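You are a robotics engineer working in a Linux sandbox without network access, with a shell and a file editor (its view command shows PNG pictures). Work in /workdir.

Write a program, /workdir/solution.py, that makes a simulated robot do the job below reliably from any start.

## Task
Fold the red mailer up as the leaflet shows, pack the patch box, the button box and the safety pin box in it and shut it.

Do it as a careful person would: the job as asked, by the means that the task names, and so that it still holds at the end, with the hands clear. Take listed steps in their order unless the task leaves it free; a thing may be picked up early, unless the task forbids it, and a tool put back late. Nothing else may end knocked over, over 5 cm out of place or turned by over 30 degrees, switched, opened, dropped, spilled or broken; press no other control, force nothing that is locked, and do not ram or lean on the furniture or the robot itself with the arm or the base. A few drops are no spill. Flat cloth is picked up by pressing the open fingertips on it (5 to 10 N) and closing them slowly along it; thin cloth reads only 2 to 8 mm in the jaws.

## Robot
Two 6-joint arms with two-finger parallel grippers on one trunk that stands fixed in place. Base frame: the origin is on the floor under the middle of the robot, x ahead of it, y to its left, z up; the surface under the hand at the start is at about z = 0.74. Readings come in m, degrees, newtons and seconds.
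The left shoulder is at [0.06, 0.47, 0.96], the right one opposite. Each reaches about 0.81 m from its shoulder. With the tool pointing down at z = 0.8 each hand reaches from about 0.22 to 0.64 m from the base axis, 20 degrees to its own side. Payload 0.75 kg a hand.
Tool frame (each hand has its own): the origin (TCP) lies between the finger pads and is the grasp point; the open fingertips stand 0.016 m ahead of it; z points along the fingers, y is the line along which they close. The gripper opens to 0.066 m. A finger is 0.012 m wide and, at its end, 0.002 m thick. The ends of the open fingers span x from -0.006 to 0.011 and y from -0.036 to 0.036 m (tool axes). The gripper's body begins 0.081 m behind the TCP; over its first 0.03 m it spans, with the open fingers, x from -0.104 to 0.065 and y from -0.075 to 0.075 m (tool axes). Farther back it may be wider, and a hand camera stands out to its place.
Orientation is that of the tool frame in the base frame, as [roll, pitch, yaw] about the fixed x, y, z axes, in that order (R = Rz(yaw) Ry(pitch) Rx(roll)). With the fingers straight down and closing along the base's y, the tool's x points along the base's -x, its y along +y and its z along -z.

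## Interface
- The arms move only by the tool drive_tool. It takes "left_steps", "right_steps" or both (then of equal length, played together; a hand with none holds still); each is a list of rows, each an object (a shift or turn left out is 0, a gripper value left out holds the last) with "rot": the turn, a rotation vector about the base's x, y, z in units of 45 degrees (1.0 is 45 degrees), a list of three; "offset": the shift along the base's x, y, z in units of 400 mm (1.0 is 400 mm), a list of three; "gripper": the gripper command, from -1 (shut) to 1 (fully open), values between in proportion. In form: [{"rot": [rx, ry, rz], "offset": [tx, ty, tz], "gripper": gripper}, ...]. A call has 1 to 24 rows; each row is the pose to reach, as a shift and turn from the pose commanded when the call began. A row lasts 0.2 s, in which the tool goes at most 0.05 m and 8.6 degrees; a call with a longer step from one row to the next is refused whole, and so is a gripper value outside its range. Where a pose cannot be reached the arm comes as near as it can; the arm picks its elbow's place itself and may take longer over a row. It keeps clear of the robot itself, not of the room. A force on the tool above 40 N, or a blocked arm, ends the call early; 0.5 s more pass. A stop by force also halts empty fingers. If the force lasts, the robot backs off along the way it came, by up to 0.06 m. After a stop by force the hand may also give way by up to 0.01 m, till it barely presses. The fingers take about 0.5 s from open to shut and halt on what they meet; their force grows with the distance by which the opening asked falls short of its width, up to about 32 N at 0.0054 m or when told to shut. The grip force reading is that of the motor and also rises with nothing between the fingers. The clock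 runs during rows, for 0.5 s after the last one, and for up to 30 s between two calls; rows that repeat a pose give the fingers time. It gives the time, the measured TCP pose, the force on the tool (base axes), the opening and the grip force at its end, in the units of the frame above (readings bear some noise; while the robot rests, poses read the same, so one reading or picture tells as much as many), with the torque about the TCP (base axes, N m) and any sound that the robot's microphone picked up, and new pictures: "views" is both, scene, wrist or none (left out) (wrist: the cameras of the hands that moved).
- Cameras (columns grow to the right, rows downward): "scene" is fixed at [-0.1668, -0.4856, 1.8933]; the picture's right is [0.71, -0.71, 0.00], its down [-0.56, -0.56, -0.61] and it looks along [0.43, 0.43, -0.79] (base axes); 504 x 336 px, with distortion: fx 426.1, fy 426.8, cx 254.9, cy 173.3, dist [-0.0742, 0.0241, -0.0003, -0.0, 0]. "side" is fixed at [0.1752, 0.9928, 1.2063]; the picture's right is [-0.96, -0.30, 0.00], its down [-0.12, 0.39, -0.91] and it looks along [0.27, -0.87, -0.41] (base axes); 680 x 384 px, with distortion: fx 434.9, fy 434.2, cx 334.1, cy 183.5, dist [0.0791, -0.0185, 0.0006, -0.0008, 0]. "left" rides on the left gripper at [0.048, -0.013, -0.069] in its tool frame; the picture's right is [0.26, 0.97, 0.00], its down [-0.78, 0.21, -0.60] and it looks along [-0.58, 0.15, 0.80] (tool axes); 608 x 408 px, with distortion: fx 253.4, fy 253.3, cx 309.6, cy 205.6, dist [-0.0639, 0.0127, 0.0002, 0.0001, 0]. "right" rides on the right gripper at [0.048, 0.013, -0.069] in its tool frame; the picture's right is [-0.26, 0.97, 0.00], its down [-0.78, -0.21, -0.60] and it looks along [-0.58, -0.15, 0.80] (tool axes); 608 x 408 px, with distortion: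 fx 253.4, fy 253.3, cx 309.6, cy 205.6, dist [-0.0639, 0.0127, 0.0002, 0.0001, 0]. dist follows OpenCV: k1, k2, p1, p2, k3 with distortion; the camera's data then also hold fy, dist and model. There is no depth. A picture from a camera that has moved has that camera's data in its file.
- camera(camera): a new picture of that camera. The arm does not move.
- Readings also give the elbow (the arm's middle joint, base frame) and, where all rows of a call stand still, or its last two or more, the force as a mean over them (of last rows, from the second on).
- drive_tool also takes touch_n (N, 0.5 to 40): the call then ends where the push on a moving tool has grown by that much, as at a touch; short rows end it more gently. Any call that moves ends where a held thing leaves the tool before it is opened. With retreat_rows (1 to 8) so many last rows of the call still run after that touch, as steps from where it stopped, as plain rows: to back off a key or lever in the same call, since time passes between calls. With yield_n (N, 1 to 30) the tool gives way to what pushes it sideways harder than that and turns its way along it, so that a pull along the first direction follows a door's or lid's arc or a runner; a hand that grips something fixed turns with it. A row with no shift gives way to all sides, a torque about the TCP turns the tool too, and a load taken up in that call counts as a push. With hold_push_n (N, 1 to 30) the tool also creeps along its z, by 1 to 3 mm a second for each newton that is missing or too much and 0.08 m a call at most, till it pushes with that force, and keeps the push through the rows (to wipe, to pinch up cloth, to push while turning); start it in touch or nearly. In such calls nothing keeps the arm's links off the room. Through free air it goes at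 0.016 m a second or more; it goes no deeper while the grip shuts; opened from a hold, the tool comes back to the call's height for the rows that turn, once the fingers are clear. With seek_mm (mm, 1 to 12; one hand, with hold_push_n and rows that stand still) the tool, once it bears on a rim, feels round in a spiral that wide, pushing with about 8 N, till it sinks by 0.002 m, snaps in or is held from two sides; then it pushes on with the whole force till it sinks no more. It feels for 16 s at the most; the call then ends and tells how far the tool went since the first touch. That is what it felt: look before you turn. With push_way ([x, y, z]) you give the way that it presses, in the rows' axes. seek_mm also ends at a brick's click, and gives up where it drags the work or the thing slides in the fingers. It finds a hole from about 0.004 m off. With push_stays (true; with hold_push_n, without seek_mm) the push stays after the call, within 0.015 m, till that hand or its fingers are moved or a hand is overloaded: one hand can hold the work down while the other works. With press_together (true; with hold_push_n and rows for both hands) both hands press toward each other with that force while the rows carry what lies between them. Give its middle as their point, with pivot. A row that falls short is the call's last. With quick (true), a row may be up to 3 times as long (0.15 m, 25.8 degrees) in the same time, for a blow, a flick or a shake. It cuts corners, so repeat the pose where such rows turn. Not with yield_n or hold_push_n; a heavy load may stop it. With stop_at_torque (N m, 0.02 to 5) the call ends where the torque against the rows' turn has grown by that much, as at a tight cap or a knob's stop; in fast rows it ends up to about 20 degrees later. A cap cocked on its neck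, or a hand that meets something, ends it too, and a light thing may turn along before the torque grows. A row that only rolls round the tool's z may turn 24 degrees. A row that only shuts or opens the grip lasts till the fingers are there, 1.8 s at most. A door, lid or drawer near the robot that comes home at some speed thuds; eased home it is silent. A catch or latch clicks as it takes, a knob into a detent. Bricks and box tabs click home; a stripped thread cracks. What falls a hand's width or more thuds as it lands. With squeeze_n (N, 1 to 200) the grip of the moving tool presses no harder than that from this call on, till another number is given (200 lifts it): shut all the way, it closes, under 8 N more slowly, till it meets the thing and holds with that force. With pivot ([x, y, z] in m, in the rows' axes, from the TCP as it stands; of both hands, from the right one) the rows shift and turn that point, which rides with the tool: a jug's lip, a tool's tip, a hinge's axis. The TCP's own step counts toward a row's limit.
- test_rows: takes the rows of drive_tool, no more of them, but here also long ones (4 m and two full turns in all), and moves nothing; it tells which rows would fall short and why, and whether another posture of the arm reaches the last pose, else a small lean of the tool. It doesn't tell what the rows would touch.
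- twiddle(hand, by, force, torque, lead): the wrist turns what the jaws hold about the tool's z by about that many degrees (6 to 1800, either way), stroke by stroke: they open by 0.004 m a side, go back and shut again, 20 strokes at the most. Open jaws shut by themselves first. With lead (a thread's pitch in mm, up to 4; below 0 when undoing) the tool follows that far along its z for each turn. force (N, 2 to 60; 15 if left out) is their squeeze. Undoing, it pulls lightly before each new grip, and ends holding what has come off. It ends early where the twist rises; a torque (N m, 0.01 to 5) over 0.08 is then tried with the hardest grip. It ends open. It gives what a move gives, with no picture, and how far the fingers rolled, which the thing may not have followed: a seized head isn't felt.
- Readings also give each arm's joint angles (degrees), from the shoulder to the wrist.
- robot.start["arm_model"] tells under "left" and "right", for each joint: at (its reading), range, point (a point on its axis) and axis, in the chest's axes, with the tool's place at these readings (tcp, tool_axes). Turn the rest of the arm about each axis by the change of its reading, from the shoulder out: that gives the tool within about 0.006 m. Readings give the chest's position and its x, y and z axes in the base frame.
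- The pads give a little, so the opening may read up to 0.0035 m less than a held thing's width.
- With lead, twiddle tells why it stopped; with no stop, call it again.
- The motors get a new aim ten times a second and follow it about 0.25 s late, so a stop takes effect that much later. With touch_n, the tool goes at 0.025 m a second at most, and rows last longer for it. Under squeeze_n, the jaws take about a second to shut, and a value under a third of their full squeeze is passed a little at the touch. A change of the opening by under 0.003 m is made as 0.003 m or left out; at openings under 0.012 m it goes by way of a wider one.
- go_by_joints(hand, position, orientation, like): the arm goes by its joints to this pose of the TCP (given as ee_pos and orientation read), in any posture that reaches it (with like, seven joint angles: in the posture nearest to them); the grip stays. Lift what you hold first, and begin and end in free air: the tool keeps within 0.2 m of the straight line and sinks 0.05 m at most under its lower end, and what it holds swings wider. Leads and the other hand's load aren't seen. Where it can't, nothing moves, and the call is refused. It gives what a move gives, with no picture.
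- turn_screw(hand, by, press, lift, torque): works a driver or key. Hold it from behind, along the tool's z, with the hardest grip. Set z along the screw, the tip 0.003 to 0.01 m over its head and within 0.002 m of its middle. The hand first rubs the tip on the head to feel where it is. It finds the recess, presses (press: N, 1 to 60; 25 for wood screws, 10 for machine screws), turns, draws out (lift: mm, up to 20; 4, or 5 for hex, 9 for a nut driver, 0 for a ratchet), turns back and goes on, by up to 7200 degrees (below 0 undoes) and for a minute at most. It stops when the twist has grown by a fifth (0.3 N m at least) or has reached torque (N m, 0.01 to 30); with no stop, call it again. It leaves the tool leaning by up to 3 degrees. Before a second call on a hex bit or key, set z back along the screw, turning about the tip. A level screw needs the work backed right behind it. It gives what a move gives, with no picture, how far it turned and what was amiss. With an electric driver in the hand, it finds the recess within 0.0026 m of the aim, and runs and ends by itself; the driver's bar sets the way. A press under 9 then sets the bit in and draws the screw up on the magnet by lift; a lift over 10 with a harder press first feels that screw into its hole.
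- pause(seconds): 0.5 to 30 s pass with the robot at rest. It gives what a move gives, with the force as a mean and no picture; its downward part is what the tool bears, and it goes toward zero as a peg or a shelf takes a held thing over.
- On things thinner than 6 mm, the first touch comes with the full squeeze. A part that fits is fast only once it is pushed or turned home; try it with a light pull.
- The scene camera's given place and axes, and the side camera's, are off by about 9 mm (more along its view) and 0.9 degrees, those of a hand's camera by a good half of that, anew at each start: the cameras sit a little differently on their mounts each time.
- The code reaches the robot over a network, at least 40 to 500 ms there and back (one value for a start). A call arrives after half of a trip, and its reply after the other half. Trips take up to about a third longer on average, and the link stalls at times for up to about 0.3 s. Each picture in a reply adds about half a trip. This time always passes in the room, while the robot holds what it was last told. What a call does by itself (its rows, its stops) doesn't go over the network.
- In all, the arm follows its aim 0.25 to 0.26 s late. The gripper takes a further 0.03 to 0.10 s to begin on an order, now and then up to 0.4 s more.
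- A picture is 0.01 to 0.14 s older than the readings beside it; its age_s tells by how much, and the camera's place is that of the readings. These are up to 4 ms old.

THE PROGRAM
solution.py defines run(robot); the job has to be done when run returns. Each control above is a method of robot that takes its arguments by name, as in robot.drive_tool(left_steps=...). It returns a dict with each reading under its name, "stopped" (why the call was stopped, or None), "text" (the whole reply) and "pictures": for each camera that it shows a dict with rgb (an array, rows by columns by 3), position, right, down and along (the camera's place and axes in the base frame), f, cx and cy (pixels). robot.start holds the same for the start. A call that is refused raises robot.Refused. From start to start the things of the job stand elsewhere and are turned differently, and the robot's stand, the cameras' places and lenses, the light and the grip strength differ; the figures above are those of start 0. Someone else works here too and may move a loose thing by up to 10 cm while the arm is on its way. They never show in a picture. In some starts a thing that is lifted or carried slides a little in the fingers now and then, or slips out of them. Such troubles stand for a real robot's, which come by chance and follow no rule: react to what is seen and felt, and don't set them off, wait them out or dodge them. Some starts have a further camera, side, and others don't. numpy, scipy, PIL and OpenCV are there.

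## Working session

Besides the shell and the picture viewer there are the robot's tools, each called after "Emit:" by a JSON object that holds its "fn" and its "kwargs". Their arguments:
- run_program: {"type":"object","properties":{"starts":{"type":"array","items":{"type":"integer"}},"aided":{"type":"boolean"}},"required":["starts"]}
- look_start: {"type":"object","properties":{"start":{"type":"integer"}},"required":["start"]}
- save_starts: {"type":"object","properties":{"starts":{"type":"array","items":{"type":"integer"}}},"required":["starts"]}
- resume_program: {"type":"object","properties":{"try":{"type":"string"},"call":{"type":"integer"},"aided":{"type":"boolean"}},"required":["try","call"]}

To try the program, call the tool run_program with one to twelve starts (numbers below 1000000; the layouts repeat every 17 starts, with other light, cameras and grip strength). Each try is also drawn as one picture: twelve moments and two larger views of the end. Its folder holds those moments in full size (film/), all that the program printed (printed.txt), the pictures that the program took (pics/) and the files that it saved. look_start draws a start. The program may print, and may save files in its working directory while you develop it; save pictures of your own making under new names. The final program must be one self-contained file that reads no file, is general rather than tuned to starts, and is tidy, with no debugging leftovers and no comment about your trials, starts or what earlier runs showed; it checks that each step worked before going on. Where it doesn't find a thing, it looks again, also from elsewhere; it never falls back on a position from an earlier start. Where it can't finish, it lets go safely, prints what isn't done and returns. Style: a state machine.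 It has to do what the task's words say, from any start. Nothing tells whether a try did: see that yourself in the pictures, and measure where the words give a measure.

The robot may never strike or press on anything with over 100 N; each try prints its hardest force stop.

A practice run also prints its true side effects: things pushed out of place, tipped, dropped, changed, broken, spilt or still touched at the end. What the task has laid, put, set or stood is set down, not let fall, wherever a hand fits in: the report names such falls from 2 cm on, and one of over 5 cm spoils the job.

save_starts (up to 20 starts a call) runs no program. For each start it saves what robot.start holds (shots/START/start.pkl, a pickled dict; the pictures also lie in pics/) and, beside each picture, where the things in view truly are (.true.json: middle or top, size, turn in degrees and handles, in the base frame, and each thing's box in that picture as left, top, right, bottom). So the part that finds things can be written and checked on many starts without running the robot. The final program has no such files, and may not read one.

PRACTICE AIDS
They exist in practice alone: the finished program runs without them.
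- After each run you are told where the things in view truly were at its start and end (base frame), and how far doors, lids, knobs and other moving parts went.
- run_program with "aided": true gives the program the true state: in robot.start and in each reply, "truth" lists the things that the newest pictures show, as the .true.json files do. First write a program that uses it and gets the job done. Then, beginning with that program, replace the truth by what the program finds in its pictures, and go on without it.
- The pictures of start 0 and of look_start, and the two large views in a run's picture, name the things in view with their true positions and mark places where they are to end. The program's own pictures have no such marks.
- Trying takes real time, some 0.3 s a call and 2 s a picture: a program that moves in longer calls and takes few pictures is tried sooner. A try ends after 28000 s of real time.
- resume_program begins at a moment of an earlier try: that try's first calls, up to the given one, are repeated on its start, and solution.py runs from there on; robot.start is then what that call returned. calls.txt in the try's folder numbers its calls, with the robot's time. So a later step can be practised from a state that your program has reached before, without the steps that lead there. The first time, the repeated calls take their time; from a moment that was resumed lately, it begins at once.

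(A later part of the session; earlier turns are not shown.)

```bash
cd /workdir && cat src/a_geometry.py src/c_arm.py
```

```text
"""Folds a roll-end mailer, packs three small boxes into it and shuts it.

Lengths are in metres and angles in degrees, except in the mailer's own frame, which is in
millimetres: X from the front wall toward the lid, Y to the left, Z up from the table.
"""
import math
import re

import cv2
import numpy as np
from scipy.optimize import least_squares
from scipy.spatial.transform import Rotation

A = np.array
EX, EY, EZ = np.eye(3)
TABLE = 0.74
CARD = 0.003


class Trouble(Exception):
    """A step did not work and cannot be put right."""


def unit(v):
    v = A(v, float)
    return v / np.linalg.norm(v)


def rotm(v):
    return cv2.Rodrigues(A(v, float))[0]


def rotv(R):
    return Rotation.from_matrix(R).as_rotvec()


def rot(axis, deg):
    return rotm(unit(axis) * math.radians(deg))


def rz(deg):
    return rot(EZ, deg)


def cosd(a):
    return math.cos(math.radians(a))


def sind(a):
    return math.sin(math.radians(a))


def turn_between(R0, R1):
    return math.degrees(np.linalg.norm(rotv(R1 @ R0.T)))


def aim(azimuth, tilt, roll=0):
    """Axes of a hand whose fingers lean by tilt from straight down toward azimuth.

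    With no roll the fingers lie side by side and the hand's camera is beneath them; a roll of 90
    puts one finger under the other and the camera on the left."""
    return rz(azimuth) @ rot(EY, -tilt) @ np.diag([-1.0, 1.0, -1.0]) @ rz(roll)


def arc(cx, cy, r, a0, a1):
    return [(cx + r * cosd(a), cy + r * sind(a)) for a in np.linspace(a0, a1, 5)]


def make_panels():
    """name: (parent, point on the crease, its axis, outline), all as the blank lies flat."""
    panels = {}

    def add(name, parent, pivot, axis, outline):
        poly = A(outline, float) / 1000
        if cv2.contourArea(poly.astype('float32'), True) < 0:
            poly = poly[::-1]
        panels[name] = (parent, A([*pivot, 1.5]) / 1000, A(axis, float), poly)

    add('base', None, (0, 0), EZ, [(-59, -98.3), (59, -98.3), (59, 98.3), (-59, 98.3)])
    add('front', 'base', (-59, 0), EY,
        [(-59, -95), (-59, 95), (-132, 95)] + arc(-132, 0, 10, 90, -90) + [(-132, -95)])
    add('back', 'base', (59, 0), -EY, [(59, -95), (59, 95), (132.2, 95), (132.2, -95)])
    add('lid', 'back', (132.2, 0), -EY, [(132.2, -87.2), (132.2, 87.2), (247, 87.2), (247, -87.2)])
    add('tuck', 'lid', (247, 0), -EY,
        [(247, -82.3), (247, 82.3)] + arc(294.7, 64.3, 18, 90, 0) + arc(294.7, -64.3, 18, 0, -90))
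    ear = [(62, 95), (130, 95), (127.5, 125), (114, 149.8), (62, 149.8)]
    wing = [(134, 87.2), (239.5, 87.2), (217, 151), (183, 151), (170, 142), (159.7, 133),
            (147.7, 119.4), (138.3, 104)]
    for side, s in (('l', 1), ('r', -1)):
        for name, parent, y, k, outline in (
                ('fe', 'front', 95, -1, ear), ('be', 'back', 95, 1, ear), ('w', 'lid', 87.2, 1, wing),
                ('o', 'base', 98.3, 1, [(-60.2, 98.3), (60.2, 98.3), (60.2, 171.3), (-60.2, 171.3)]),
                ('t', side + 'o', 171.3, 1, [(-57, 171.3), (57, 171.3), (57, 178.2), (-57, 178.2)]),
                ('i', side + 't', 178.2, 1, [(-56, 178.2), (56, 178.2), (53.2, 248.5), (-53.2, 248.5)])):
            add(side + name, parent, (0, s * y), s * EX, [(k * u, s * v) for u, v in outline])
    return panels


PANELS = make_panels()


def panel_frames(angles):
    """name: (R, t), which take a panel from the flat blank to its place at these crease angles."""
    frames = {}
    for name, (parent, pivot, axis, _) in PANELS.items():
        if parent is None:
            frames[name] = (np.eye(3), np.zeros(3))
        else:
            R = rot(axis, angles.get(name, 0.0))
            Rp, tp = frames[parent]
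            frames[name] = (Rp @ R, tp + Rp @ (pivot - R @ pivot))
    return frames


class Place:
    """Where the mailer's base lies on the table."""

    def __init__(self, x, y, yaw):
        self.x, self.y, self.yaw = x, y, yaw
        self.R, self.t = rz(yaw), A([x, y, TABLE])

    def at(self, *mm):
        return self.t + self.R @ np.ravel(mm) / 1000

    def local(self, p):
        return (A(p) - self.t) @ self.R * 1000


PLAY = A([0.19, 0.47, 0.42, 0.2, 0.21, 0.22])
PLAY_PER_LOAD = A([0, 0.09, 0, 0, 0, 0])
SAG_PER_LOAD = A([0, 0.205, 0.09, 0.68, 0.38, 0])
GIVE = A([0.44, 0.2, 0.2, 0.7, 0.42, 2.0])
TIP_IN_TOOL = A([0.0045, 0, 0.016])
UPPER_ARM, FOREARM, HAND = A([0.05955, 0, 0.3]), 0.3, 0.1997
OPEN = 0.066


class Arm:
    """One arm: its kinematics, the corrections found for them, its readings and its last command.

    The tip frame has the tool's axes and lies midway between the very ends of the fingers."""

    def __init__(self, side, start):
        self.side, self.sign = side, -1 if side == 'left' else 1
        model = start['arm_model'][side]
        self.shoulder = A(model['point'][1]) + A(start['chest position']).round(3)
        self.limits = np.delete(A(model['range']), 2, 0)
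        self.offsets, self.shift = np.zeros(6), np.zeros(3)
        self.read(start)
        view = View(start['pictures'][side])
        p, R = self.forward(self.q)
        self.lens_R, self.lens_t = R.T @ view.R, R.T @ (view.t - p)
        self.lens_given = self.lens_R, self.lens_t
        self.tip_R, self.tip_t = self.lens_R.T, self.lens_R.T @ (TIP_IN_TOOL - self.lens_t)
        self.grip, self.push = OPEN, np.zeros(3)
        self.command, self.aim, self.way, self.trim = (p, R), self.q.copy(), np.zeros(6), np.zeros(6)
        self.goal = self.tip()
        self.sights = []

    def chain(self, q):
        R1 = rz(self.sign * q[0])
        R2 = R1 @ rot(EY, q[1])
        R3 = R2 @ rot(EY, q[2])
        R4 = R3 @ rz(self.sign * q[3])
        R = R4 @ rot(EY, q[4]) @ rz(self.sign * q[5])
        elbow = self.shoulder + R2 @ UPPER_ARM
        wrist = elbow + R3[:, 2] * FOREARM
        axes = A([self.sign * EZ, R1[:, 1], R1[:, 1], self.sign * R3[:, 2], R4[:, 1], self.sign * R[:, 2]])
        return A([self.shoulder, self.shoulder, elbow, wrist, wrist, wrist]), axes, wrist + R[:, 2] * HAND, R

    def forward(self, q):
        return self.chain(q)[2:]

    def jacobian(self, q):
        points, axes, p, _ = self.chain(q)
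        return np.vstack([np.cross(axes, p - points).T, axes.T]) * math.radians(1)

    def inverse(self, p, R, like=None):
        """Joint angles for a pose of the tool: with the wrist bent down, or nearest to the angles `like`."""
        w = p - R[:, 2] * HAND - self.shoulder
        a, b, d = np.linalg.norm(UPPER_ARM), FOREARM, np.linalg.norm(w)
        if d > a + b:
            return None
        azimuth = math.degrees(math.atan2(w[1], w[0]))
        upper = math.degrees(math.acos(w[2] / d) - math.acos((a * a + d * d - b * b) / (2 * a * d)))
        bend = 180 - math.degrees(math.acos((a * a + b * b - d * d) / (2 * a * b)))
        kink = math.degrees(math.atan2(UPPER_ARM[0], UPPER_ARM[2]))
        M = (rz(azimuth) @ rot(EY, upper + bend)).T @ R
        wrist = np.degrees([math.atan2(M[1, 2], M[0, 2]), math.acos(np.clip(M[2, 2], -1, 1)),
                            math.atan2(M[2, 1], -M[2, 0])])
        q = A([self.sign * azimuth, upper - kink, bend + kink,
               self.sign * wrist[0], wrist[1], self.sign * wrist[2]])
        if like is None:
            return q
        ways = [like + (v - like + 180) % 360 - 180 for v in (q, q * [1, 1, 1, 1, -1, 1] + [0, 0, 0, 180, 0, 180])]
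        return min(ways, key=lambda v: abs(v - like).sum())

    def read(self, reply):
        """Takes in a reply; the joint angles are sharpened by the finer reading of the tool's pose."""
        q = np.delete(A(reply[self.side + '_joint angles'], float), 2)
        seen = Rotation.from_euler('xyz', reply[self.side + '_orientation'], degrees=True).as_matrix()
        p, R = self.forward(q)
        weight = np.repeat([1 / 1e-4, 1 / 7e-4], 3)
        J = self.jacobian(q) * weight[:, None]
        miss = np.append(A(reply[self.side + '_ee_pos']) - p, rotv(seen @ R.T)) * weight
        self.q = q + np.linalg.solve(J.T @ J + np.eye(6) / 0.04 ** 2, J.T @ miss)
        self.width = reply[self.side + '_width']
        self.force = A(reply[self.side + '_contact_force'])

    def camera(self, q=None):
        p, R = self.forward((self.q if q is None else q) + self.offsets)
        return p + self.shift + R @ self.lens_t, R @ self.lens_R

    def tip(self, q=None):
        p, R = self.camera(q)
        return p + R @ self.tip_t, R @ self.tip_R

    def solve(self, p, R, like=None):
        """The joint readings at which the tip frame truly has this pose, or None."""
        tool = R @ self.tip_R.T @ self.lens_R.T
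        q = self.inverse(p - R @ self.tip_R.T @ self.tip_t - tool @ self.lens_t - self.shift, tool, like)
        if q is None:
            return None
        q = q - self.offsets
        return q if np.all(q > self.limits[:, 0] + 2) and np.all(q < self.limits[:, 1] - 1.5) else None

    def loads(self, q):
        """The torques that the arm's own weight puts on its joints."""
        points, axes, p, R = self.chain(q)
        shoulder, elbow, wrist = points[1:4]
        masses = ((0.8, shoulder + (elbow - shoulder) * 0.7), (0.32, elbow + (wrist - elbow) * 0.35),
                  (0.42, elbow + (wrist - elbow) * 0.85), (0.115, wrist + R[:, 2] * 0.045),
                  (0.6, p + R @ A([-0.02, 0, -0.1])))
        return A([sum(axes[j] @ np.cross(c - points[j], -9.81 * m * EZ) for m, c in masses[max(j - 1, 0):])
                  for j in range(6)])

    def give(self, q, push):
        """How far the soft joints must be commanded beyond q for the fingertips to push with this force."""
        points, axes, p, R = self.chain(q)
        return GIVE * (np.cross(axes, p + R @ TIP_IN_TOOL - points) @ push)

    def lead(self, q):
        """The tool pose to command so that the joints, which sag and trail by their friction, come to q."""
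        change = q - self.aim
        moves = abs(change) > 0.04
        self.trim = np.where(moves & (change * self.way < 0), 0, self.trim)
        self.way = np.where(moves, np.sign(change), self.way)
        self.aim = np.where(moves, q, self.aim)
        load = self.loads(q)
        return self.forward(q + (PLAY + PLAY_PER_LOAD * abs(load)) * self.way - SAG_PER_LOAD * load + self.trim)

    def correct(self):
        """Has the next command take out what the joints of a hand in free air are still short of."""
        q = self.solve(*self.goal, self.aim)
        miss = q - self.q
        off = abs(miss) > 0.07
        self.trim = np.where(off, np.where(miss * self.way > 0, self.trim + miss, 0), self.trim)
        self.way, self.aim = np.where(off, np.sign(miss), self.way), q

    def restart(self):
        """After a call that ended early the command lies where the tool has got to."""
        self.command, self.aim = self.forward(self.q), self.q.copy()
        self.way, self.trim, self.push, self.goal = np.zeros(6), np.zeros(6), np.zeros(3), self.tip()

    def find_fingers(self, view):
        fit = fit_pose(view, self.tip_R, self.tip_t, lambda eye: finger_edges(self.width), finger_on_light,
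                       (40, 25, 12, 6, 3), (0.005, 0.01))
        if fit and fit['hits'] > 55:
            self.tip_R, self.tip_t = fit['R'], fit['t']
            self.goal = self.tip()
            return True
        return False


def calibrate(arms, places):
    """Fits joint offsets, camera mounts and the blank's places to all sights of the flat blank."""
    slack = np.concatenate([[0.7, 0.7, 0.8, 2.0, 2.0, 4.0], [0.002] * 3, [0.005] * 3, [0.01] * 3])

    def apply(x):
        for arm, v in zip(arms, x[:15 * len(arms)].reshape(-1, 15) * slack):
            arm.offsets, arm.shift = v[:6], v[6:9]
            arm.lens_t, arm.lens_R = arm.lens_given[1] + v[9:12], rotm(v[12:]) @ arm.lens_given[0]
        return [Place(p.x + v[0] / 100, p.y + v[1] / 100, p.yaw + v[2])
                for p, v in zip(places, x[15 * len(arms):].reshape(-1, 3))]

    def misses(x):
        moved, out = apply(x), [x[:15 * len(arms)], x[15 * len(arms):] / 10]
        for arm in arms:
            for q, index, fit, root in arm.sights:
                t, R = arm.camera(q)
                dR = R.T @ moved[index].R @ fit['R'].T
                out.append(root @ np.append(R.T @ (moved[index].t - t) - dR @ fit['t'], rotv(dR)))
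        return np.concatenate(out)

    best = least_squares(misses, np.zeros(15 * len(arms) + 3 * len(places)), loss='soft_l1', f_scale=2,
                         max_nfev=12, diff_step=None)
    places = apply(best.x)
    for arm in arms:
        arm.goal = arm.tip(arm.aim)
    return places


def sight(arm, view, place, index):
    """Notes how the camera of this arm sees the flat blank, for the calibration."""
    fit = fit_blank(view, place)
    if fit:
        spread = np.linalg.inv(fit['info']) * 0.8 ** 2 + np.diag([3e-4 ** 2] * 3 + [1e-3 ** 2] * 3)
        arm.sights.append((arm.q.copy(), index, fit, np.linalg.cholesky(np.linalg.inv(spread)).T))
    return fit


class Rig:
    """Both arms, moved along paths of their true fingertips."""

    def __init__(self, robot):
        self.robot = robot
        self.left, self.right = Arm('left', robot.start), Arm('right', robot.start)
        self.arms = (self.left, self.right)
        self.heard = []

    def take(self, reply):
        for arm in self.arms:
            arm.read(reply)
        self.heard += [line for line in reply['text'].split('\n') if 'sound' in line or 'heard' in line]
        return reply

    def look(self, arm):
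        view = View(self.robot.camera(camera=arm.side)['pictures'][arm.side])
        view.t, view.R = arm.camera()
        return view

    def move(self, paths, step=0.025, turn=6.0, carrying=False, **options):
        """paths: for each arm the same number of waypoints (point, axes, opening, push); None keeps a value.

        Tells whether the move ran to its end."""
        rows = {arm: [] for arm in paths}
        last = {arm: (*arm.goal, arm.grip, arm.push) for arm in paths}
        legs = list(zip(*paths.values()))
        for leg, points in enumerate(legs, 1):
            ends = {arm: [old if new is None else new for new, old in zip((*point, np.zeros(3)), last[arm])]
                    for arm, point in zip(paths, points)}
            count = math.ceil(max(max(1, np.linalg.norm(p - last[arm][0]) / step, turn_between(last[arm][1], R) / turn,
                                      np.linalg.norm(push - last[arm][3]) / 6)
                                  for arm, (p, R, _, push) in ends.items()) - 1e-3)
            shares = np.arange(1, count + 1) / count
            if leg == len(legs):
                shares = np.append(shares[:-1], 1 - A([0.45, 0.15, 0]) / count)
            for arm, (p, R, grip, push) in ends.items():
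                p0, R0, grip0, push0 = last[arm]
                for s in shares:
                    pose = p0 + (p - p0) * s, rotm(rotv(R @ R0.T) * s) @ R0
                    q = arm.solve(*pose, rows[arm][-1][1] if rows[arm] else arm.aim)
                    if q is None:
                        raise Trouble(f'the {arm.side} hand cannot reach {pose[0].round(3)}')
                    rows[arm].append((pose, q, grip0 + (grip - grip0) * s, push0 + (push - push0) * s))
            last = ends
        total, first = len(next(iter(rows.values()))), 0
        size = math.ceil(total / math.ceil(total / 24))
        while first < total:
            steps = {}
            for arm in paths:
                p0, R0 = arm.command
                steps[arm.side + '_steps'] = []
                for arm.goal, q, arm.grip, arm.push in rows[arm][first:first + size]:
                    arm.command = p, R = self.within_row(arm.command, arm.lead(q + arm.give(q, arm.push)))
                    steps[arm.side + '_steps'].append(dict(
                        offset=((p - p0) / 0.4).tolist(), rot=(rotv(R @ R0.T) / math.radians(45)).tolist(),
                        gripper=float(np.clip(2 * arm.grip / OPEN - 1, -1, 1))))
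            reply = self.take(self.robot.drive_tool(**steps, **options))
            if not reply['stopped'] and 'short by' not in reply['text']:
                first += size
                continue
            for arm in paths:
                self.jump(arm, *arm.tip(), arm.q)
            row = re.search(r'row (\d+).*held thing', reply['stopped'] or '')
            if carrying or not row:
                return False
            first = min(first + int(row.group(1)), total - 1)
        return True

    @staticmethod
    def within_row(old, new):
        share = min(1, 0.049 / (np.linalg.norm(new[0] - old[0]) + 1e-9),
                    8.5 / (turn_between(old[1], new[1]) + 1e-9))
        return old[0] + (new[0] - old[0]) * share, rotm(rotv(new[1] @ old[1].T) * share) @ old[1]

    def jump(self, arm, p, R, like=None):
        """Goes by the joints through free air; afterwards the commanded pose is known exactly."""
        q = arm.solve(p, R, like)
        if q is None:
            raise Trouble(f'the {arm.side} hand cannot reach {p.round(3)}')
        arm.aim, arm.trim = arm.q.copy(), np.zeros(6)
        arm.command = tool, axes = arm.lead(q)
        self.take(self.robot.go_by_joints(
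            hand=arm.side, position=tool.tolist(), like=np.insert(q, 2, 0).tolist(),
            orientation=Rotation.from_matrix(axes).as_euler('xyz', degrees=True).tolist()))
        arm.goal, arm.push = (p, R), np.zeros(3)

    def go(self, arm, p=None, R=None, grip=None, push=np.zeros(3), **options):
        return self.move({arm: [(p, R, grip, push)]}, **options)

    def settle(self, *arms, within=0.001):
        """Takes out what is left of the error of hands that hang in free air."""
        for _ in range(3):
            off = [arm for arm in arms if np.linalg.norm(arm.tip()[0] - arm.goal[0]) > within
                   or turn_between(arm.tip()[1], arm.goal[1]) > 1.2]
            if not off:
                return
            for arm in off:
                arm.correct()
            self.move({arm: [(None, None, None)] for arm in off})
```

```bash
cd /workdir && cat body.py b.sh exp_cal.py chk.py probe.py lab.py mock.py sheet.py; cat t1.py
```

```text
def body(P):
    J=lab.load('040_start0','L',P,globals()); rig=J.rig; L,R=rig.arms; J.truth('',place=True,lid=-13)
    p,Rm=L.goal; rig.move({L:[(p,Rm,0),(p,Rm,.03),(p+EZ*.06,Rm,.03)]}); rig.go(L,*J.pose((-40,190,150),0,0,180)); rig.jump(L,*J.pose((-10,170,120),-90,62)[:2]); J.truth('','scene',place=True); top_hold(J,L)
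    rig.go(R,*J.pose((-40,-190,200),0,0,90)); tuck_fold(J,R); lab.save(J,'M'); wing(J,R); lab.save(J,'N')
    top_unhold(J,L); top_hold(J,R); wing(J,L,-5); lab.save(J,'O'); shut(J,L); top_unhold(J,R); J.truth('','scene'); J.truth('','side'); lab.save(J,'P')
#!/bin/bash
# b.sh : builds solution.py from body.py and dry-runs it
cd /workdir; cat exp_cal.py exp_job.py body.py | ./mk.sh && ./dry.sh 2>&1 | grep -e MOCK -e "${1:-[LR]\.[rdcmaq]}" -e Error -e time -e Trouble -e hands -e line | cut -c1-220
def truth_place(P):
    m=P.T['red mailer']; return Place(m['centre'][0],m['centre'][1],m['yaw']+90)
def err(arm):
    p,R=arm.tip(); return np.append((p-arm.goal[0])*1000,np.degrees(rotv(R@arm.goal[1].T)))
"offline clearance checks"
import numpy as np, cv2, core
from core import *
from scipy.spatial import cKDTree
def boxpts(x0,x1,y0,y1,d0,d1,n=6.):
    g=[np.linspace(a,b,max(2,int(abs(b-a)/n)+1)) for a,b in ((x0,x1),(y0,y1),(-d1,-d0))]
    P=np.stack(np.meshgrid(*g,indexing='ij'),-1); m=np.zeros(P.shape[:3],bool); m[[0,-1]]=m[:,[0,-1]]=m[:,:,[0,-1]]=True; return P[m]
def hand(w,side):
    w*=1000; parts={}
    for s,nm in ((1,'f+'),(-1,'f-')):
        parts[nm]=np.vstack([boxpts(-4.9-.357*d,4.9+.205*d,s*(w/2+.097*d),s*(w/2+2.3+.415*d),d,d,4.) for d in np.arange(0,98,3.)])
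    parts['rail']=boxpts(-32,32,-77,77,97,127); parts['motor']=boxpts(-30,30,-30,30,135,235)
    parts['d405']=boxpts(-104,-30,-22,22,97,150); c=-13 if side=='left' else 13; parts['cam']=boxpts(32,65,c-15,c+15,85,115)
    return {k:v/1000 for k,v in parts.items()}
def cloud(arm,q,w):
    p,R=arm.tip(q); parts={k:v@R.T+p for k,v in hand(w,arm.side).items()}
    pts=arm.chain(q)[0]; e,wr=pts[2],pts[3]; d=unit(wr-e); u=unit(np.cross(d,EZ)); v=np.cross(d,u)
    parts['arm']=A([e+(wr-e)*t+.035*(u*np.cos(a)+v*np.sin(a)) for t in np.linspace(0,1,25) for a in np.arange(12)*np.pi/6]); return parts
def panel_dist(P,place,angles):
    F=panel_frames(angles); Q=(P-place.t)@place.R; out={}
    for k,(R,t) in F.items():
        U=(Q-t)@R; poly=PANELS[k][3]
        if k=='front': poly=A([(-132,-95),(-59,-95),(-59,95),(-132,95)])/1000
        n=np.roll(poly,-1,0)-poly; n=np.column_stack([n[:,1],-n[:,0]]); n/=np.linalg.norm(n,axis=1,keepdims=True)+1e-12
        e=(U[:,:2]@n.T-np.sum(n*poly,1)).max(1); out[k]=np.hypot(np.maximum(e,0),np.maximum(abs(U[:,2]-.0015)-.0015,0)).min()*1000
    return out
def state(arms,qs,ws,place=None,angles=None):
    C=[cloud(a,q,w) for a,q,w in zip(arms,qs,ws)]; out={}
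    for a,c in zip(arms,C):
        h=a.side[0].upper()
        for k,P in c.items():
            if k[0]!='f': out[f'{h}.{k}-table']=(P[:,2].min()-TABLE)*1000
            out[f'{h}.{k}-stand']=np.hypot(np.maximum(P[:,0]-.19,0),np.maximum(P[:,2]-.833,0)).min()*1000
            lf=A([np.maximum(.60+np.maximum(P[:,2]-.74,0)*.45-P[:,0],0),np.maximum(P[:,1]-.16,0),np.maximum(P[:,2]-1.03,0)]); out[f'{h}.{k}-leaflet']=np.linalg.norm(lf,axis=0).min()*1000
            if place is not None and (P[:,2].min()<1.02):
                for n,d in panel_dist(P,place,angles).items(): out[f'{h}.{k}:{n}']=d
    out['hands']=cKDTree(np.vstack(list(C[0].values()))).query(np.vstack(list(C[1].values())))[0].min()*1000
    return out
def draw(arms,qs,ws,place,angles,size=420):
    "three views in the mailer frame"
    C=[(np.vstack(list(cloud(a,q,w).values()))-place.t)@place.R for a,q,w in zip(arms,qs,ws)]; ims=[]
    for M in (A([[0,-1,0],[-1,0,0]]),A([[0,-1,0],[0,0,-1]]),A([[1,0,0],[0,0,-1]])):
        im=np.full((size,size,3),255,'uint8'); c=A([.5,.5 if M[1,0] else .85])*size; px=lambda P:np.round(P@M.T*size/.6+c).astype('int32')
        for P,col in zip(C,((200,120,0),(0,150,0))):
            for u in px(P): cv2.circle(im,tuple(map(int,u)),0,col,-1)
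        for k,(R,t) in panel_frames(angles).items():
            poly=PANELS[k][3]; cv2.polylines(im,[px(np.column_stack([poly,np.full(len(poly),.0015)])@R.T+t)],True,(0,0,220),1)
        ims.append(im)
    return np.hstack(ims)
"offline pose probing"
import core,chk,lab,numpy as np,pickle
from core import *
exec(open('/workdir/exp_job.py').read())
S=pickle.load(open('/workdir/shots/0/start.pkl','rb')); L,R=Arm('left',S),Arm('right',S)
class _J: pass
J=_J(); J.place=Place(.415,.14,35); J.pose=lambda *a,**k:Job.pose(J,*a,**k)
def probe(arm,pose,angles={},like=None,other=None,tag='',thr=12):
    p,Rm,g=pose[:3]; q=arm.solve(p,Rm,like)
    if q is None:
        q=arm.inverse(p-Rm[:,2]*.016,Rm,like); print(tag,'unreachable',q); return None
    o=R if arm is L else L; qo,go=(o.q,OPEN) if other is None else other
    qs,ws=([q,qo],[g,go]) if arm is L else ([qo,q],[go,g])
    st=chk.state([L,R],qs,ws,J.place,angles)
    print(tag,q.round(),' '.join(f'{k}={v:.0f}' for k,v in st.items() if (k[0]==arm.side[0].upper() and v<(thr if '.f' not in k else 2)) or (k=='hands' and v<40))); return q
"dev harness: logging robot proxy, truth, checkpoints"
import pickle, contextlib, glob, time, traceback, numpy as np
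np.set_printoptions(precision=1,suppress=True,linewidth=170)
DRY=False
class Proxy:
    def __init__(s,robot,n0=0):
        s._r=robot; s.start=robot.start; s.Refused=robot.Refused; s.n=n0; s.log=[]; s.T={}; s.note('start',{},robot.start)
    def note(s,name,kw,r):
        if r.get('truth'): s.T={t['name'].replace('red mailer ',''):t for t in r['truth']}
        s.log.append(dict(n=s.n,name=name,kw=kw,r={k:v for k,v in r.items() if k!='pictures'}))
        if r.get('stopped'): print('   [%d] stopped:'%s.n,r['stopped'][:140])
        for l in r.get('text','').split('\n'):
            if 'short by' in l or 'sound' in l or 'heard' in l: print('   [%d]'%s.n,l[:200])
    def __getattr__(s,name):
        if name.startswith('_'): raise AttributeError(name)
        def f(**kw):
            s.n+=1; r=getattr(s._r,name)(**kw); s.note(name,kw,r); return r
        return f
    def angles(s,tag=''):
        m=s.T.get('red mailer',{})
        print('[%d]'%s.n,tag,m.get('centre'),m.get('yaw',-90)+90,m.get('tilt'),{short(k):v['now'] for k,v in s.T.items() if abs(v.get('now',0))>0.9})
def short(k):
    k=k.replace(' wall','').replace('lid wing','wing'); w=k.split()
    return k if len(w)==1 else ''.join(x[0] for x in w)
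def save(job,name):
    rig=getattr(job,'rig',job); r=rig.robot; rig.robot=None
    import copy
    pickle.dump((r.n,freeze(job)),open(f'ck_{name}.pkl','wb')); rig.robot=r; print('CHECKPOINT',name,'call',r.n)
def freeze(o,memo=None):
    memo={} if memo is None else memo
    if id(o) in memo: return memo[id(o)]
    if isinstance(o,dict): return {k:freeze(v,memo) for k,v in o.items()}
    if isinstance(o,(list,tuple)): return type(o)(freeze(v,memo) for v in o)
    if hasattr(o,'__dict__') and not callable(o):
        d=memo[id(o)]={'__cls':type(o).__name__}; d.update({k:freeze(v,memo) for k,v in o.__dict__.items()}); return d
    return o
def thaw(o,G,memo=None):
    memo={} if memo is None else memo
    if id(o) in memo: return memo[id(o)]
    if isinstance(o,dict):
        if '__cls' in o:
            x=memo[id(o)]=object.__new__(G[o['__cls']]); x.__dict__.update({k:thaw(v,G,memo) for k,v in o.items() if k!='__cls'}); return x
        return {k:thaw(v,G,memo) for k,v in o.items()}
    if isinstance(o,(list,tuple)): return type(o)(thaw(v,G,memo) for v in o)
    return o
def load(run,name,P,G):
    n,o=pickle.load(open(glob.glob(f'/workdir/runs/{run}/ck_{name}.pkl')[0],'rb')); job=thaw(o,G); rig=getattr(job,'rig',job); rig.robot=P
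    for a in rig.arms:
        if not hasattr(a,'push'): a.push=np.zeros(3)
    if P is not None: P.n=n
    return job
def main(robot,body):
    with open('out.txt','w',buffering=1) as f, contextlib.redirect_stdout(f):
        P=Proxy(robot); t=time.time()
        try: body(P)
        except Exception: traceback.print_exc(file=f)
        finally: pickle.dump(P.log,open('log.pkl','wb')); print('real time %.0f s'%(time.time()-t))
"kinematic stand-in for offline path checks (no physics, no pictures); prints tight spots per call"
import pickle, numpy as np, core, lib0, chk, cv2
from scipy.spatial.transform import Rotation as Ro
class Mock:
    class Refused(Exception): pass
    job=None; quiet=False; shots=[]
    def __init__(s,start=0,rig=None):
        s.start=pickle.load(open(f'/workdir/shots/{start}/start.pkl','rb')); s.start['truth']=list(lib0.truth(start).values())
        s.a={h:core.Arm(h,s.start) for h in ('left','right')}; s.state={k:v for k,v in s.start.items() if k not in('arm_model',)}; s.g={'left':1,'right':1}; s.time=0; s.said=None
        if rig:
            for a in rig.arms: s.a[a.side].command=a.command; s.a[a.side].q=a.q.copy(); s.g[a.side]=a.grip/.033-1
            s.update()
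    def update(s):
        for h,a in s.a.items():
            p,R=a.forward(a.q); s.state.update({h+'_ee_pos':p.tolist(),h+'_orientation':Ro.from_matrix(R).as_euler('xyz',degrees=True).tolist(),h+'_joint angles':np.insert(a.q,2,0).tolist(),h+'_width':(s.g[h]+1)*.033})
    def now(s): return [a.q.copy() for a in s.a.values()],[(g+1)*.033 for g in s.g.values()]
    def check(s,trace,tag):
        j=Mock.job
        if j is None or Mock.quiet: return
        worst={}
        for qs,ws in trace[::-1][::3]:
            for k,v in chk.state(j.rig.arms,qs,ws,j.place,j.angles).items(): worst[k]=min(v,worst.get(k,1e9))
        out=[f'{k}={v:.0f}' for k,v in worst.items() if (v<(1.5 if '.f' in k else 8) if ':' in k else v<(25 if k=='hands' else 12))]
        for i,h in enumerate('LR'):
            Q=np.array([t[0][i] for t in trace])
            if np.ptp(Q,axis=0).max()>.5:
                if Q[:,1].max()>64: out.append(f'{h}.q2={Q[:,1].max():.0f}')
                if abs(Q[:,4]).min()<15: out.append(f'{h}.q6={abs(Q[:,4]).min():.0f}')
                if abs(Q[:,5]).max()>160: out.append(f'{h}.q7={abs(Q[:,5]).max():.0f}')
                if abs(Q[:,3]).max()>120: out.append(f'{h}.q5={abs(Q[:,3]).max():.0f}')
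        if out and out!=s.said: print('      ~',tag,' '.join(out))
        s.said=out
    def snap(s):
        j=Mock.job; Mock.shots.append(chk.draw(j.rig.arms,*s.now(),j.place,j.angles)); S=Mock.shots+[Mock.shots[0]*0]*(len(Mock.shots)%1); cv2.imwrite('/workdir/v/a.png',np.vstack(S))
    def drive_tool(s,**kw):
        c0={h:a.command for h,a in s.a.items()}; trace=[s.now()]; n=len(kw.get('left_steps') or kw.get('right_steps')); s.time+=n*.2+.8
        for i in range(n):
            for h,a in s.a.items():
                if not kw.get(h+'_steps'): continue
                p0,R0=c0[h]; row=kw[h+'_steps'][i]
                a.command=(p0+np.array(row['offset'])*.4,core.rotm(np.array(row['rot'])*np.pi/4)@R0); q=a.inverse(*a.command,a.q); s.g[h]=row['gripper']
                if q is None or np.any(q<a.limits[:,0]) or np.any(q>a.limits[:,1]): print('MOCK: out of reach',h,q); continue
                if abs(q-a.q).max()>25: print('MOCK: jump',h,a.q,q)
                G=a.loads(q); q=q+core.SAG_PER_LOAD*G; pl=core.PLAY+core.PLAY_PER_LOAD*abs(G); a.q=np.clip(a.q,q-pl,q+pl)
            trace.append(s.now())
        s.check(trace,'drive'); s.update(); return dict(s.state)
    def go_by_joints(s,hand,position,orientation,like=None):
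        a=s.a[hand]; a.command=(np.array(position),Ro.from_euler('xyz',orientation,degrees=True).as_matrix()); q=a.inverse(*a.command,np.delete(np.array(like),2)); q0=a.q; trace=[]; s.time+=3
        G=a.loads(q); q=q+core.SAG_PER_LOAD*G; pl=core.PLAY+core.PLAY_PER_LOAD*abs(G); q=np.clip(q0,q-pl,q+pl)
        for t in np.linspace(0,1,31): a.q=q0+(q-q0)*t; trace.append(s.now())
        s.check(trace,'jump'); s.update(); return dict(s.state)
    def camera(s,camera): return dict(s.state)
    def pause(s,seconds): return dict(s.state)
import sys,glob,cv2,numpy as np
# sheet.py run cam cols scale [x0 y0 x1 y1] [first last]
a=sys.argv; d=sorted(glob.glob(f'/workdir/runs/{int(a[1]):03d}_*'))[0]
fs=sorted(sum([glob.glob(f'{d}/pics/*_{c}.png') for c in a[2].split(',')],[]),key=lambda f:int(f.split('/')[-1].split('_')[0])); cols=int(a[3]); sc=float(a[4])
rest=list(map(int,a[5:])); crop=None
if len(rest)>=4: crop=rest[:4]; rest=rest[4:]
if rest: fs=[f for f in fs if rest[0]<=int(f.split('/')[-1].split('_')[0])<=rest[1]]
else: fs=[f for f in fs if not f.split('/')[-1].startswith('000')]
ims=[]
for f in fs:
    im=cv2.imread(f)
    if crop: im=im[crop[1]:crop[3],crop[0]:crop[2]]
    im=cv2.resize(im,None,fx=sc,fy=sc,interpolation=cv2.INTER_CUBIC if sc>1 else cv2.INTER_AREA); im=(255*(im/255.)**0.65).astype('uint8')
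    cv2.putText(im,f.split('/')[-1][:-4],(4,16),0,0.55,(0,255,255),1); ims.append(im)
H=max(i.shape[0] for i in ims); W=max(i.shape[1] for i in ims)
ims=[np.pad(i,((0,H-i.shape[0]),(0,W-i.shape[1]),(0,0))) for i in ims]
while len(ims)%cols: ims.append(np.zeros_like(ims[0]))
cv2.imwrite('/workdir/v/a.png',np.vstack([np.hstack(ims[i:i+cols]) for i in range(0,len(ims),cols)])); print(len(fs))
from probe import *
J.place=Place(.38,.01,0)
def at(b,l,dip,ro,g=0,out=0,s=1):
    R_=rot(EZ,dip*s)@aim(-90*s,90,90*s*ro)
    return carried(J,'lw',(J.place.at(195,s*(122+out),1.5),J.place.R@R_,g),back=b,lid=l)
for dip in (0,-20,-35):
 for ro in (1,-1):
  for fl in (0,1):
   print('dip',dip,'ro',ro,'fl',fl); q=None
   for b,l,o in ((76,6,60),(76,6,0),(88,-25,0),(90,-45,0)):
    p=at(b,l,dip,ro,0,o); q=probe(L,p,dict(back=b,lid=l,front=80,lfe=90,lbe=90),flipped(L,p) if fl else None,tag='   ')
```

```bash
cd /workdir && cat src/b_vision.py; cat keep_front.py; sed -n '/^def body/,$p' runs/030_start0/solution.py | head -60
```

```text
class View:
    """A picture with its lens and the place of its camera."""

    def __init__(self, picture):
        self.rgb = picture['rgb'].astype('float32')
        f = picture['f']
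        self.K = A([[f, 0, picture['cx']], [0, picture.get('fy', f), picture['cy']], [0, 0, 1]])
        self.dist = A(picture.get('dist', [0] * 5), float)
        u, _, v = np.linalg.svd(np.column_stack([picture[k] for k in ('right', 'down', 'along')]))
        self.R, self.t = u @ v, A(picture['position'], float)

    def pixel(self, Q):
        """Pixels of points that are given in the camera's frame."""
        z = np.maximum(Q[..., 2], 1e-3)
        x, y = Q[..., 0] / z, Q[..., 1] / z
        k1, k2, p1, p2, k3 = self.dist
        r2 = np.minimum(x * x + y * y, 2.5)
        g = 1 + r2 * (k1 + r2 * (k2 + r2 * k3))
        u = x * g + 2 * p1 * x * y + p2 * (r2 + 2 * x * x)
        v = y * g + p1 * (r2 + 2 * y * y) + 2 * p2 * x * y
        return np.stack([self.K[0, 0] * u + self.K[0, 2], self.K[1, 1] * v + self.K[1, 2]], -1)

    def project(self, P):
        return self.pixel((P - self.t) @ self.R)

    def inside(self, uv, margin=4):
        h, w = self.rgb.shape[:2]
        return ((uv[..., 0] > margin) & (uv[..., 0] < w - 1 - margin)
                & (uv[..., 1] > margin) & (uv[..., 1] < h - 1 - margin))

    def sample(self, uv):
        uv = uv.astype('float32')
        return cv2.remap(self.rgb, uv[..., 0], uv[..., 1], cv2.INTER_LINEAR)

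    def normals(self, Q, along, outward):
        """Unit normals in the picture of edges that run along `along` through the points Q."""
        uv = self.pixel(Q)
        d = self.pixel(Q + along * 1e-4) - uv
        n = np.column_stack([d[:, 1], -d[:, 0]]) / (np.linalg.norm(d, axis=1, keepdims=True) + 1e-12)
        return uv, n * np.where(np.sum((self.pixel(Q + outward * 1e-4) - uv) * n, 1) < 0, -1, 1)[:, None]

    def gradients(self, Q, n):
        """How far the pixels move along n when the points Q move by a metre along each axis."""
        uv = self.pixel(Q)
        return np.stack([np.sum((self.pixel(Q + e * 1e-5) - uv) * n, 1) / 1e-5 for e in np.eye(3)], 1)


def redness(c):
    return (c[..., 0] - c[..., 1]) / (c[..., 0] + c[..., 1] + 6)


def is_table(c):
    return (redness(c) < -0.02) & (c[..., 1] > 30) & (c[..., 1] > 0.97 * c[..., 2])


def card_on_table(c):
    """Rates each step of the profiles c as a change from card to table."""
    red, table = redness(c), is_table(c)
    ok = (red[:, :-14] > 0.17) & (red[:, 2:-12] > 0.17) & table[:, 12:-2] & table[:, 14:]
    return np.where(ok, red[:, 5:-9] - red[:, 9:-5], -9), c[..., 0] - c[..., 1]


def finger_on_light(c):
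    """Rates each step of the profiles c as a change from a dark finger to something lighter."""
    v = c.max(2)
    dark, light = np.maximum(v[:, :-14], v[:, 2:-12]), np.minimum(v[:, 12:-2], v[:, 14:])
    ok = (dark < 70) & (light > 1.6 * dark + 12)
    return np.where(ok, (v[:, 9:-5] - v[:, 5:-9]) / (light + 5) - 0.1, -9), -v


def find_edges(view, uv, n, reach, rate):
    """Looks along the normals n for the edge that `rate` describes; gives its pixels and which are found."""
    steps = np.arange(-reach - 4, reach + 4.01, 0.5)
    score, level = rate(view.sample(uv[:, None] + n[:, None] * steps[None, :, None]))
    score = score - 0.003 * abs(steps[7:-7])
    rows, k = np.arange(len(uv)), score.argmax(1)
    window = level[rows[:, None], k[:, None] + np.arange(15)]
    high, low = window[:, :3].mean(1, keepdims=True), window[:, -3:].mean(1, keepdims=True)
    share = np.clip((window - low) / np.maximum(high - low, 1), -0.2, 1.2)
    found = uv + n * (steps[k + 7] + (share.sum(1) - 7.5) * 0.5)[:, None]
    return found, (score[rows, k] > 0) & view.inside(found)


def fit_pose(view, R, t, edges, rate, reaches, slack):
    """Fits the pose (R, t) of a rigid thing in the camera's frame to its edges in the picture."""
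    R0, t0 = R, t
    for reach in reaches:
        P, along, outward = edges(-R.T @ t)
        Q = P @ R.T + t
        uv, n = view.normals(Q, along @ R.T, outward @ R.T)
        found, good = find_edges(view, uv, n, reach, rate)
        good &= (Q[:, 2] > 0.02) & view.inside(uv)
        if good.sum() < 15:
            return None
        P, n, found = P[good], n[good], found[good]
        for _ in range(6):
            Q = P @ R.T + t
            miss = np.sum((found - view.pixel(Q)) * n, 1)
            G = view.gradients(Q, n)
            J = np.hstack([G, np.cross(Q, G)])
            scale = max(0.5, min(reach / 2, 1.5 * np.median(abs(miss))))
            weight = 1 / (1 + (miss / scale) ** 2)
            info = J.T @ (J * weight[:, None])
            gone = np.append(t - R @ R0.T @ t0, rotv(R @ R0.T))
            prior = (2 * scale / np.repeat(slack, 3)) ** 2
            x = np.linalg.solve(info + np.diag(prior), J.T @ (weight * miss) - prior * gone)
            R, t = rotm(x[3:]) @ R, rotm(x[3:]) @ t + x[:3]
    return dict(R=R, t=t, info=info, hits=int((abs(miss) < 1).sum()), found=len(miss))


def make_rim():
    """Points on the outline of the flat blank and their outward normals."""
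    shapes = [(p[3] * 1e4).astype('float32') for p in PANELS.values()]
    points, normals = [], []
    for name, (_, _, _, poly) in PANELS.items():
        for a, b in zip(poly, np.roll(poly, -1, 0)):
            length, d = np.linalg.norm(b - a), unit(b - a)
            out, count = A([d[1], -d[0]]), int(length / 0.004) - 1
            for s in np.linspace(0.004, length - 0.004, count) if count > 1 else [length / 2]:
                p = a + d * s
                covered = any(cv2.pointPolygonTest(shape, tuple((p + out * e) * 1e4), False) >= 0
                              for shape in shapes for e in (0.002, 0.007))
                tab = name in ('li', 'ri') and abs(out[1]) > 0.9 and 0.016 < abs(p[0]) < 0.046
                if not covered and not tab:
                    points.append([*p, 0])
                    normals.append([*out, 0])
    return A(points), A(normals)


RIM, RIM_NORMALS = make_rim()


def blank_edges(eye):
    facing = np.sum((eye - RIM) * RIM_NORMALS, 1) > 0
    return RIM + np.where(facing, CARD / 2, CARD)[:, None] * EZ, np.cross(EZ, RIM_NORMALS), RIM_NORMALS


def fit_blank(view, place):
    """The pose of the flat blank in the camera's frame, if enough of its outline is seen."""
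    fit = fit_pose(view, view.R.T @ place.R, view.R.T @ (place.t - view.t), blank_edges, card_on_table,
                   (40, 25, 14, 8, 4, 3), (0.04, 0.15))
    return fit if fit and fit['hits'] > 70 and fit['hits'] > 0.85 * fit['found'] else None


def finger_edges(width):
    """The edges of both fingertips that the hand's camera sees, in the frame of the tips."""
    points, along, outward = [], [], []
    for s in (1, -1):
        mirror = A([1, s, 1])
        for start, d, steps in (([4.86, 2.29, 0], [0.205, 0.415, -1], np.linspace(3, 25, 12)),
                                ([-4.86, 0, 0], [-0.357, 0.097, -1], np.linspace(3, 25, 12)),
                                ([-4.86, 0, 0], [1, 0, 0], np.linspace(1.5, 8.2, 10))):
            for k in steps:
                p = A(start) + A(d) * k
                points.append((p / 1000 + EY * width / 2) * mirror)
                along.append(A(d) * mirror)
                outward.append(unit(p - [0, 2, -8]) * mirror)
    return A(points), A(along), A(outward)


def body(P):
    J=lab.load('030_start0','C',P,globals()); rig=J.rig; L,R=rig.arms; J.angles.update(back=84,lid=7,lw=0,front=0)
    def show(tag,cam=None,arm=L,**k): J.truth('   %s %s %s w%.1f'%(tag,J.where(arm,True),J.place.R.T@arm.force,arm.width*1000),cam,**k)
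    rig.go(L,*J.pose((-10,200,200),-100,70,-90,.03)); rig.go(L,*J.pose((-120,130,200),-110,50,-90,.03)); rig.jump(L,*J.pose((-130,100,200),0,2,90)[:2]); rig.go(L,*J.pose((-95,50,70),0,2,90,OPEN)); J.truth('','scene',place=True)
    lever(J,L,'front',(-132,40),180,90,0,34,wait=7); J.truth('','scene',place=True,front=19); Y=-25
    def low(p,tilt,g=OPEN): return J.pose(p,0,tilt,90,g,True)
    def pinch(th,g=0,off=0): return carried(J,'front',J.pose((-114,Y,1.5+off),0,90,90,g),front=th)
    rig.move({L:[low((-135,Y,70),30),low((-142,Y,25),50)]}); rig.move({L:[low((-138,Y,5),52),low((-116,Y,5),52)]},step=.008); show('under')
    rig.move({L:[pinch(36,.05,23),pinch(42,.012,4),pinch(45)]},step=.005); show('pinch','scene',front=45)
    rig.move({L:[pinch(th) for th in (58,72,85)]},step=.008); show('up','scene',front=85)
    def push(th,tilt,g=.03): return low(on('front',(-116,Y,-.5),front=th),tilt,g)
    for th,tilt in ((100,25),(120,35),(140,35),(162,32)):
        rig.go(L,*push(th,tilt),step=.008); show('push %d'%th,'scene',front=th)
    P.pause(seconds=5); show('held','side')
    rig.move({L:[push(140,35),push(115,35),push(95,35),push(80,35),low((-85,Y,100),30,.03)]},step=.012); show('free','scene',front=90)
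    J.truth('','side'); lab.save(J,'E')
def body(P):
    J=lab.load('028_start0','B',P,globals()); rig=J.rig; L,R=rig.arms; J.angles['lw']=17
    def show(tag,cam=None,arm=L,**k): J.truth('   %s %s %s w%.1f'%(tag,J.where(arm,True),J.place.R.T@arm.force,arm.width*1000),cam,**k)
    p,Rm=R.goal; rig.move({R:[(p,Rm,None,-EZ*8),(p+[.04,.016,0],Rm,None,-EZ*8)]},step=.006); J.truth('dragged','scene',place=True)
    if lab.DRY: J.place=Place(.44,.165,29)
    unhold(J,R); hold(J,R,(-10,-205),30,40,jump=False)
    rig.go(L,*J.pose((150,80,70),-90,0,-90,OPEN)); rig.jump(L,*J.pose((-95,50,70),0,2,90)[:2]); print(L.q)
    lever(J,L,'front',(-132,50),180,90,0,50,wait=2); J.truth('','scene',place=True,front=22)
    lab.save(J,'B')
    def at(p,az,tilt): return J.pose(p,az,tilt,-90,OPEN,True)
    rig.go(L,*J.pose((-20,60,130),0,0,90,OPEN)); P0=at((195,175,90),-90,58); rig.jump(L,*P0[:2],flipped(L,P0)); print(L.q)
    def wing(th,w,grip=0.0,off=0,Y=122,psi=0): return carried(J,'lw',J.pose((195,Y,1.5+off),-90+psi*0,90,-90,grip),back=th,lw=w)
    rig.move({L:[at((195,165,20),-90,60),at((195,160,5),-90,60),at((195,135,5),-90,60)]},step=.01)
    rig.move({L:[wing(0,35,.05,22),wing(0,35,.012,3),wing(0,35,0)]},step=.005); show('pinch','scene',lw=35)
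    for th,w,psi in ((15,35,0),(40,25,0),(70,15,5),(95,5,12),(120,-5,20),(140,-14,27),(160,-24,30)):
        rig.move({L:[wing(th,w,psi=psi)]} if th<20 else {L:[wing(th-12,w+4,psi=max(psi-3,0)),wing(th,w,psi=psi)]},step=.015); show('carry %d'%th,'scene',back=th,lw=w)
    P.pause(seconds=5); show('held','side')
    rig.move({L:[wing(140,-14,psi=27),wing(120,-5,psi=25),wing(100,0,psi=20),wing(90,0,psi=18),wing(90,0,.03,psi=18),wing(90,0,.03,Y=180,psi=10)]},squeeze_n=200); show('out','scene',back=90,lid=0,lw=0)
    J.truth('','side'); lab.save(J,'C')
```

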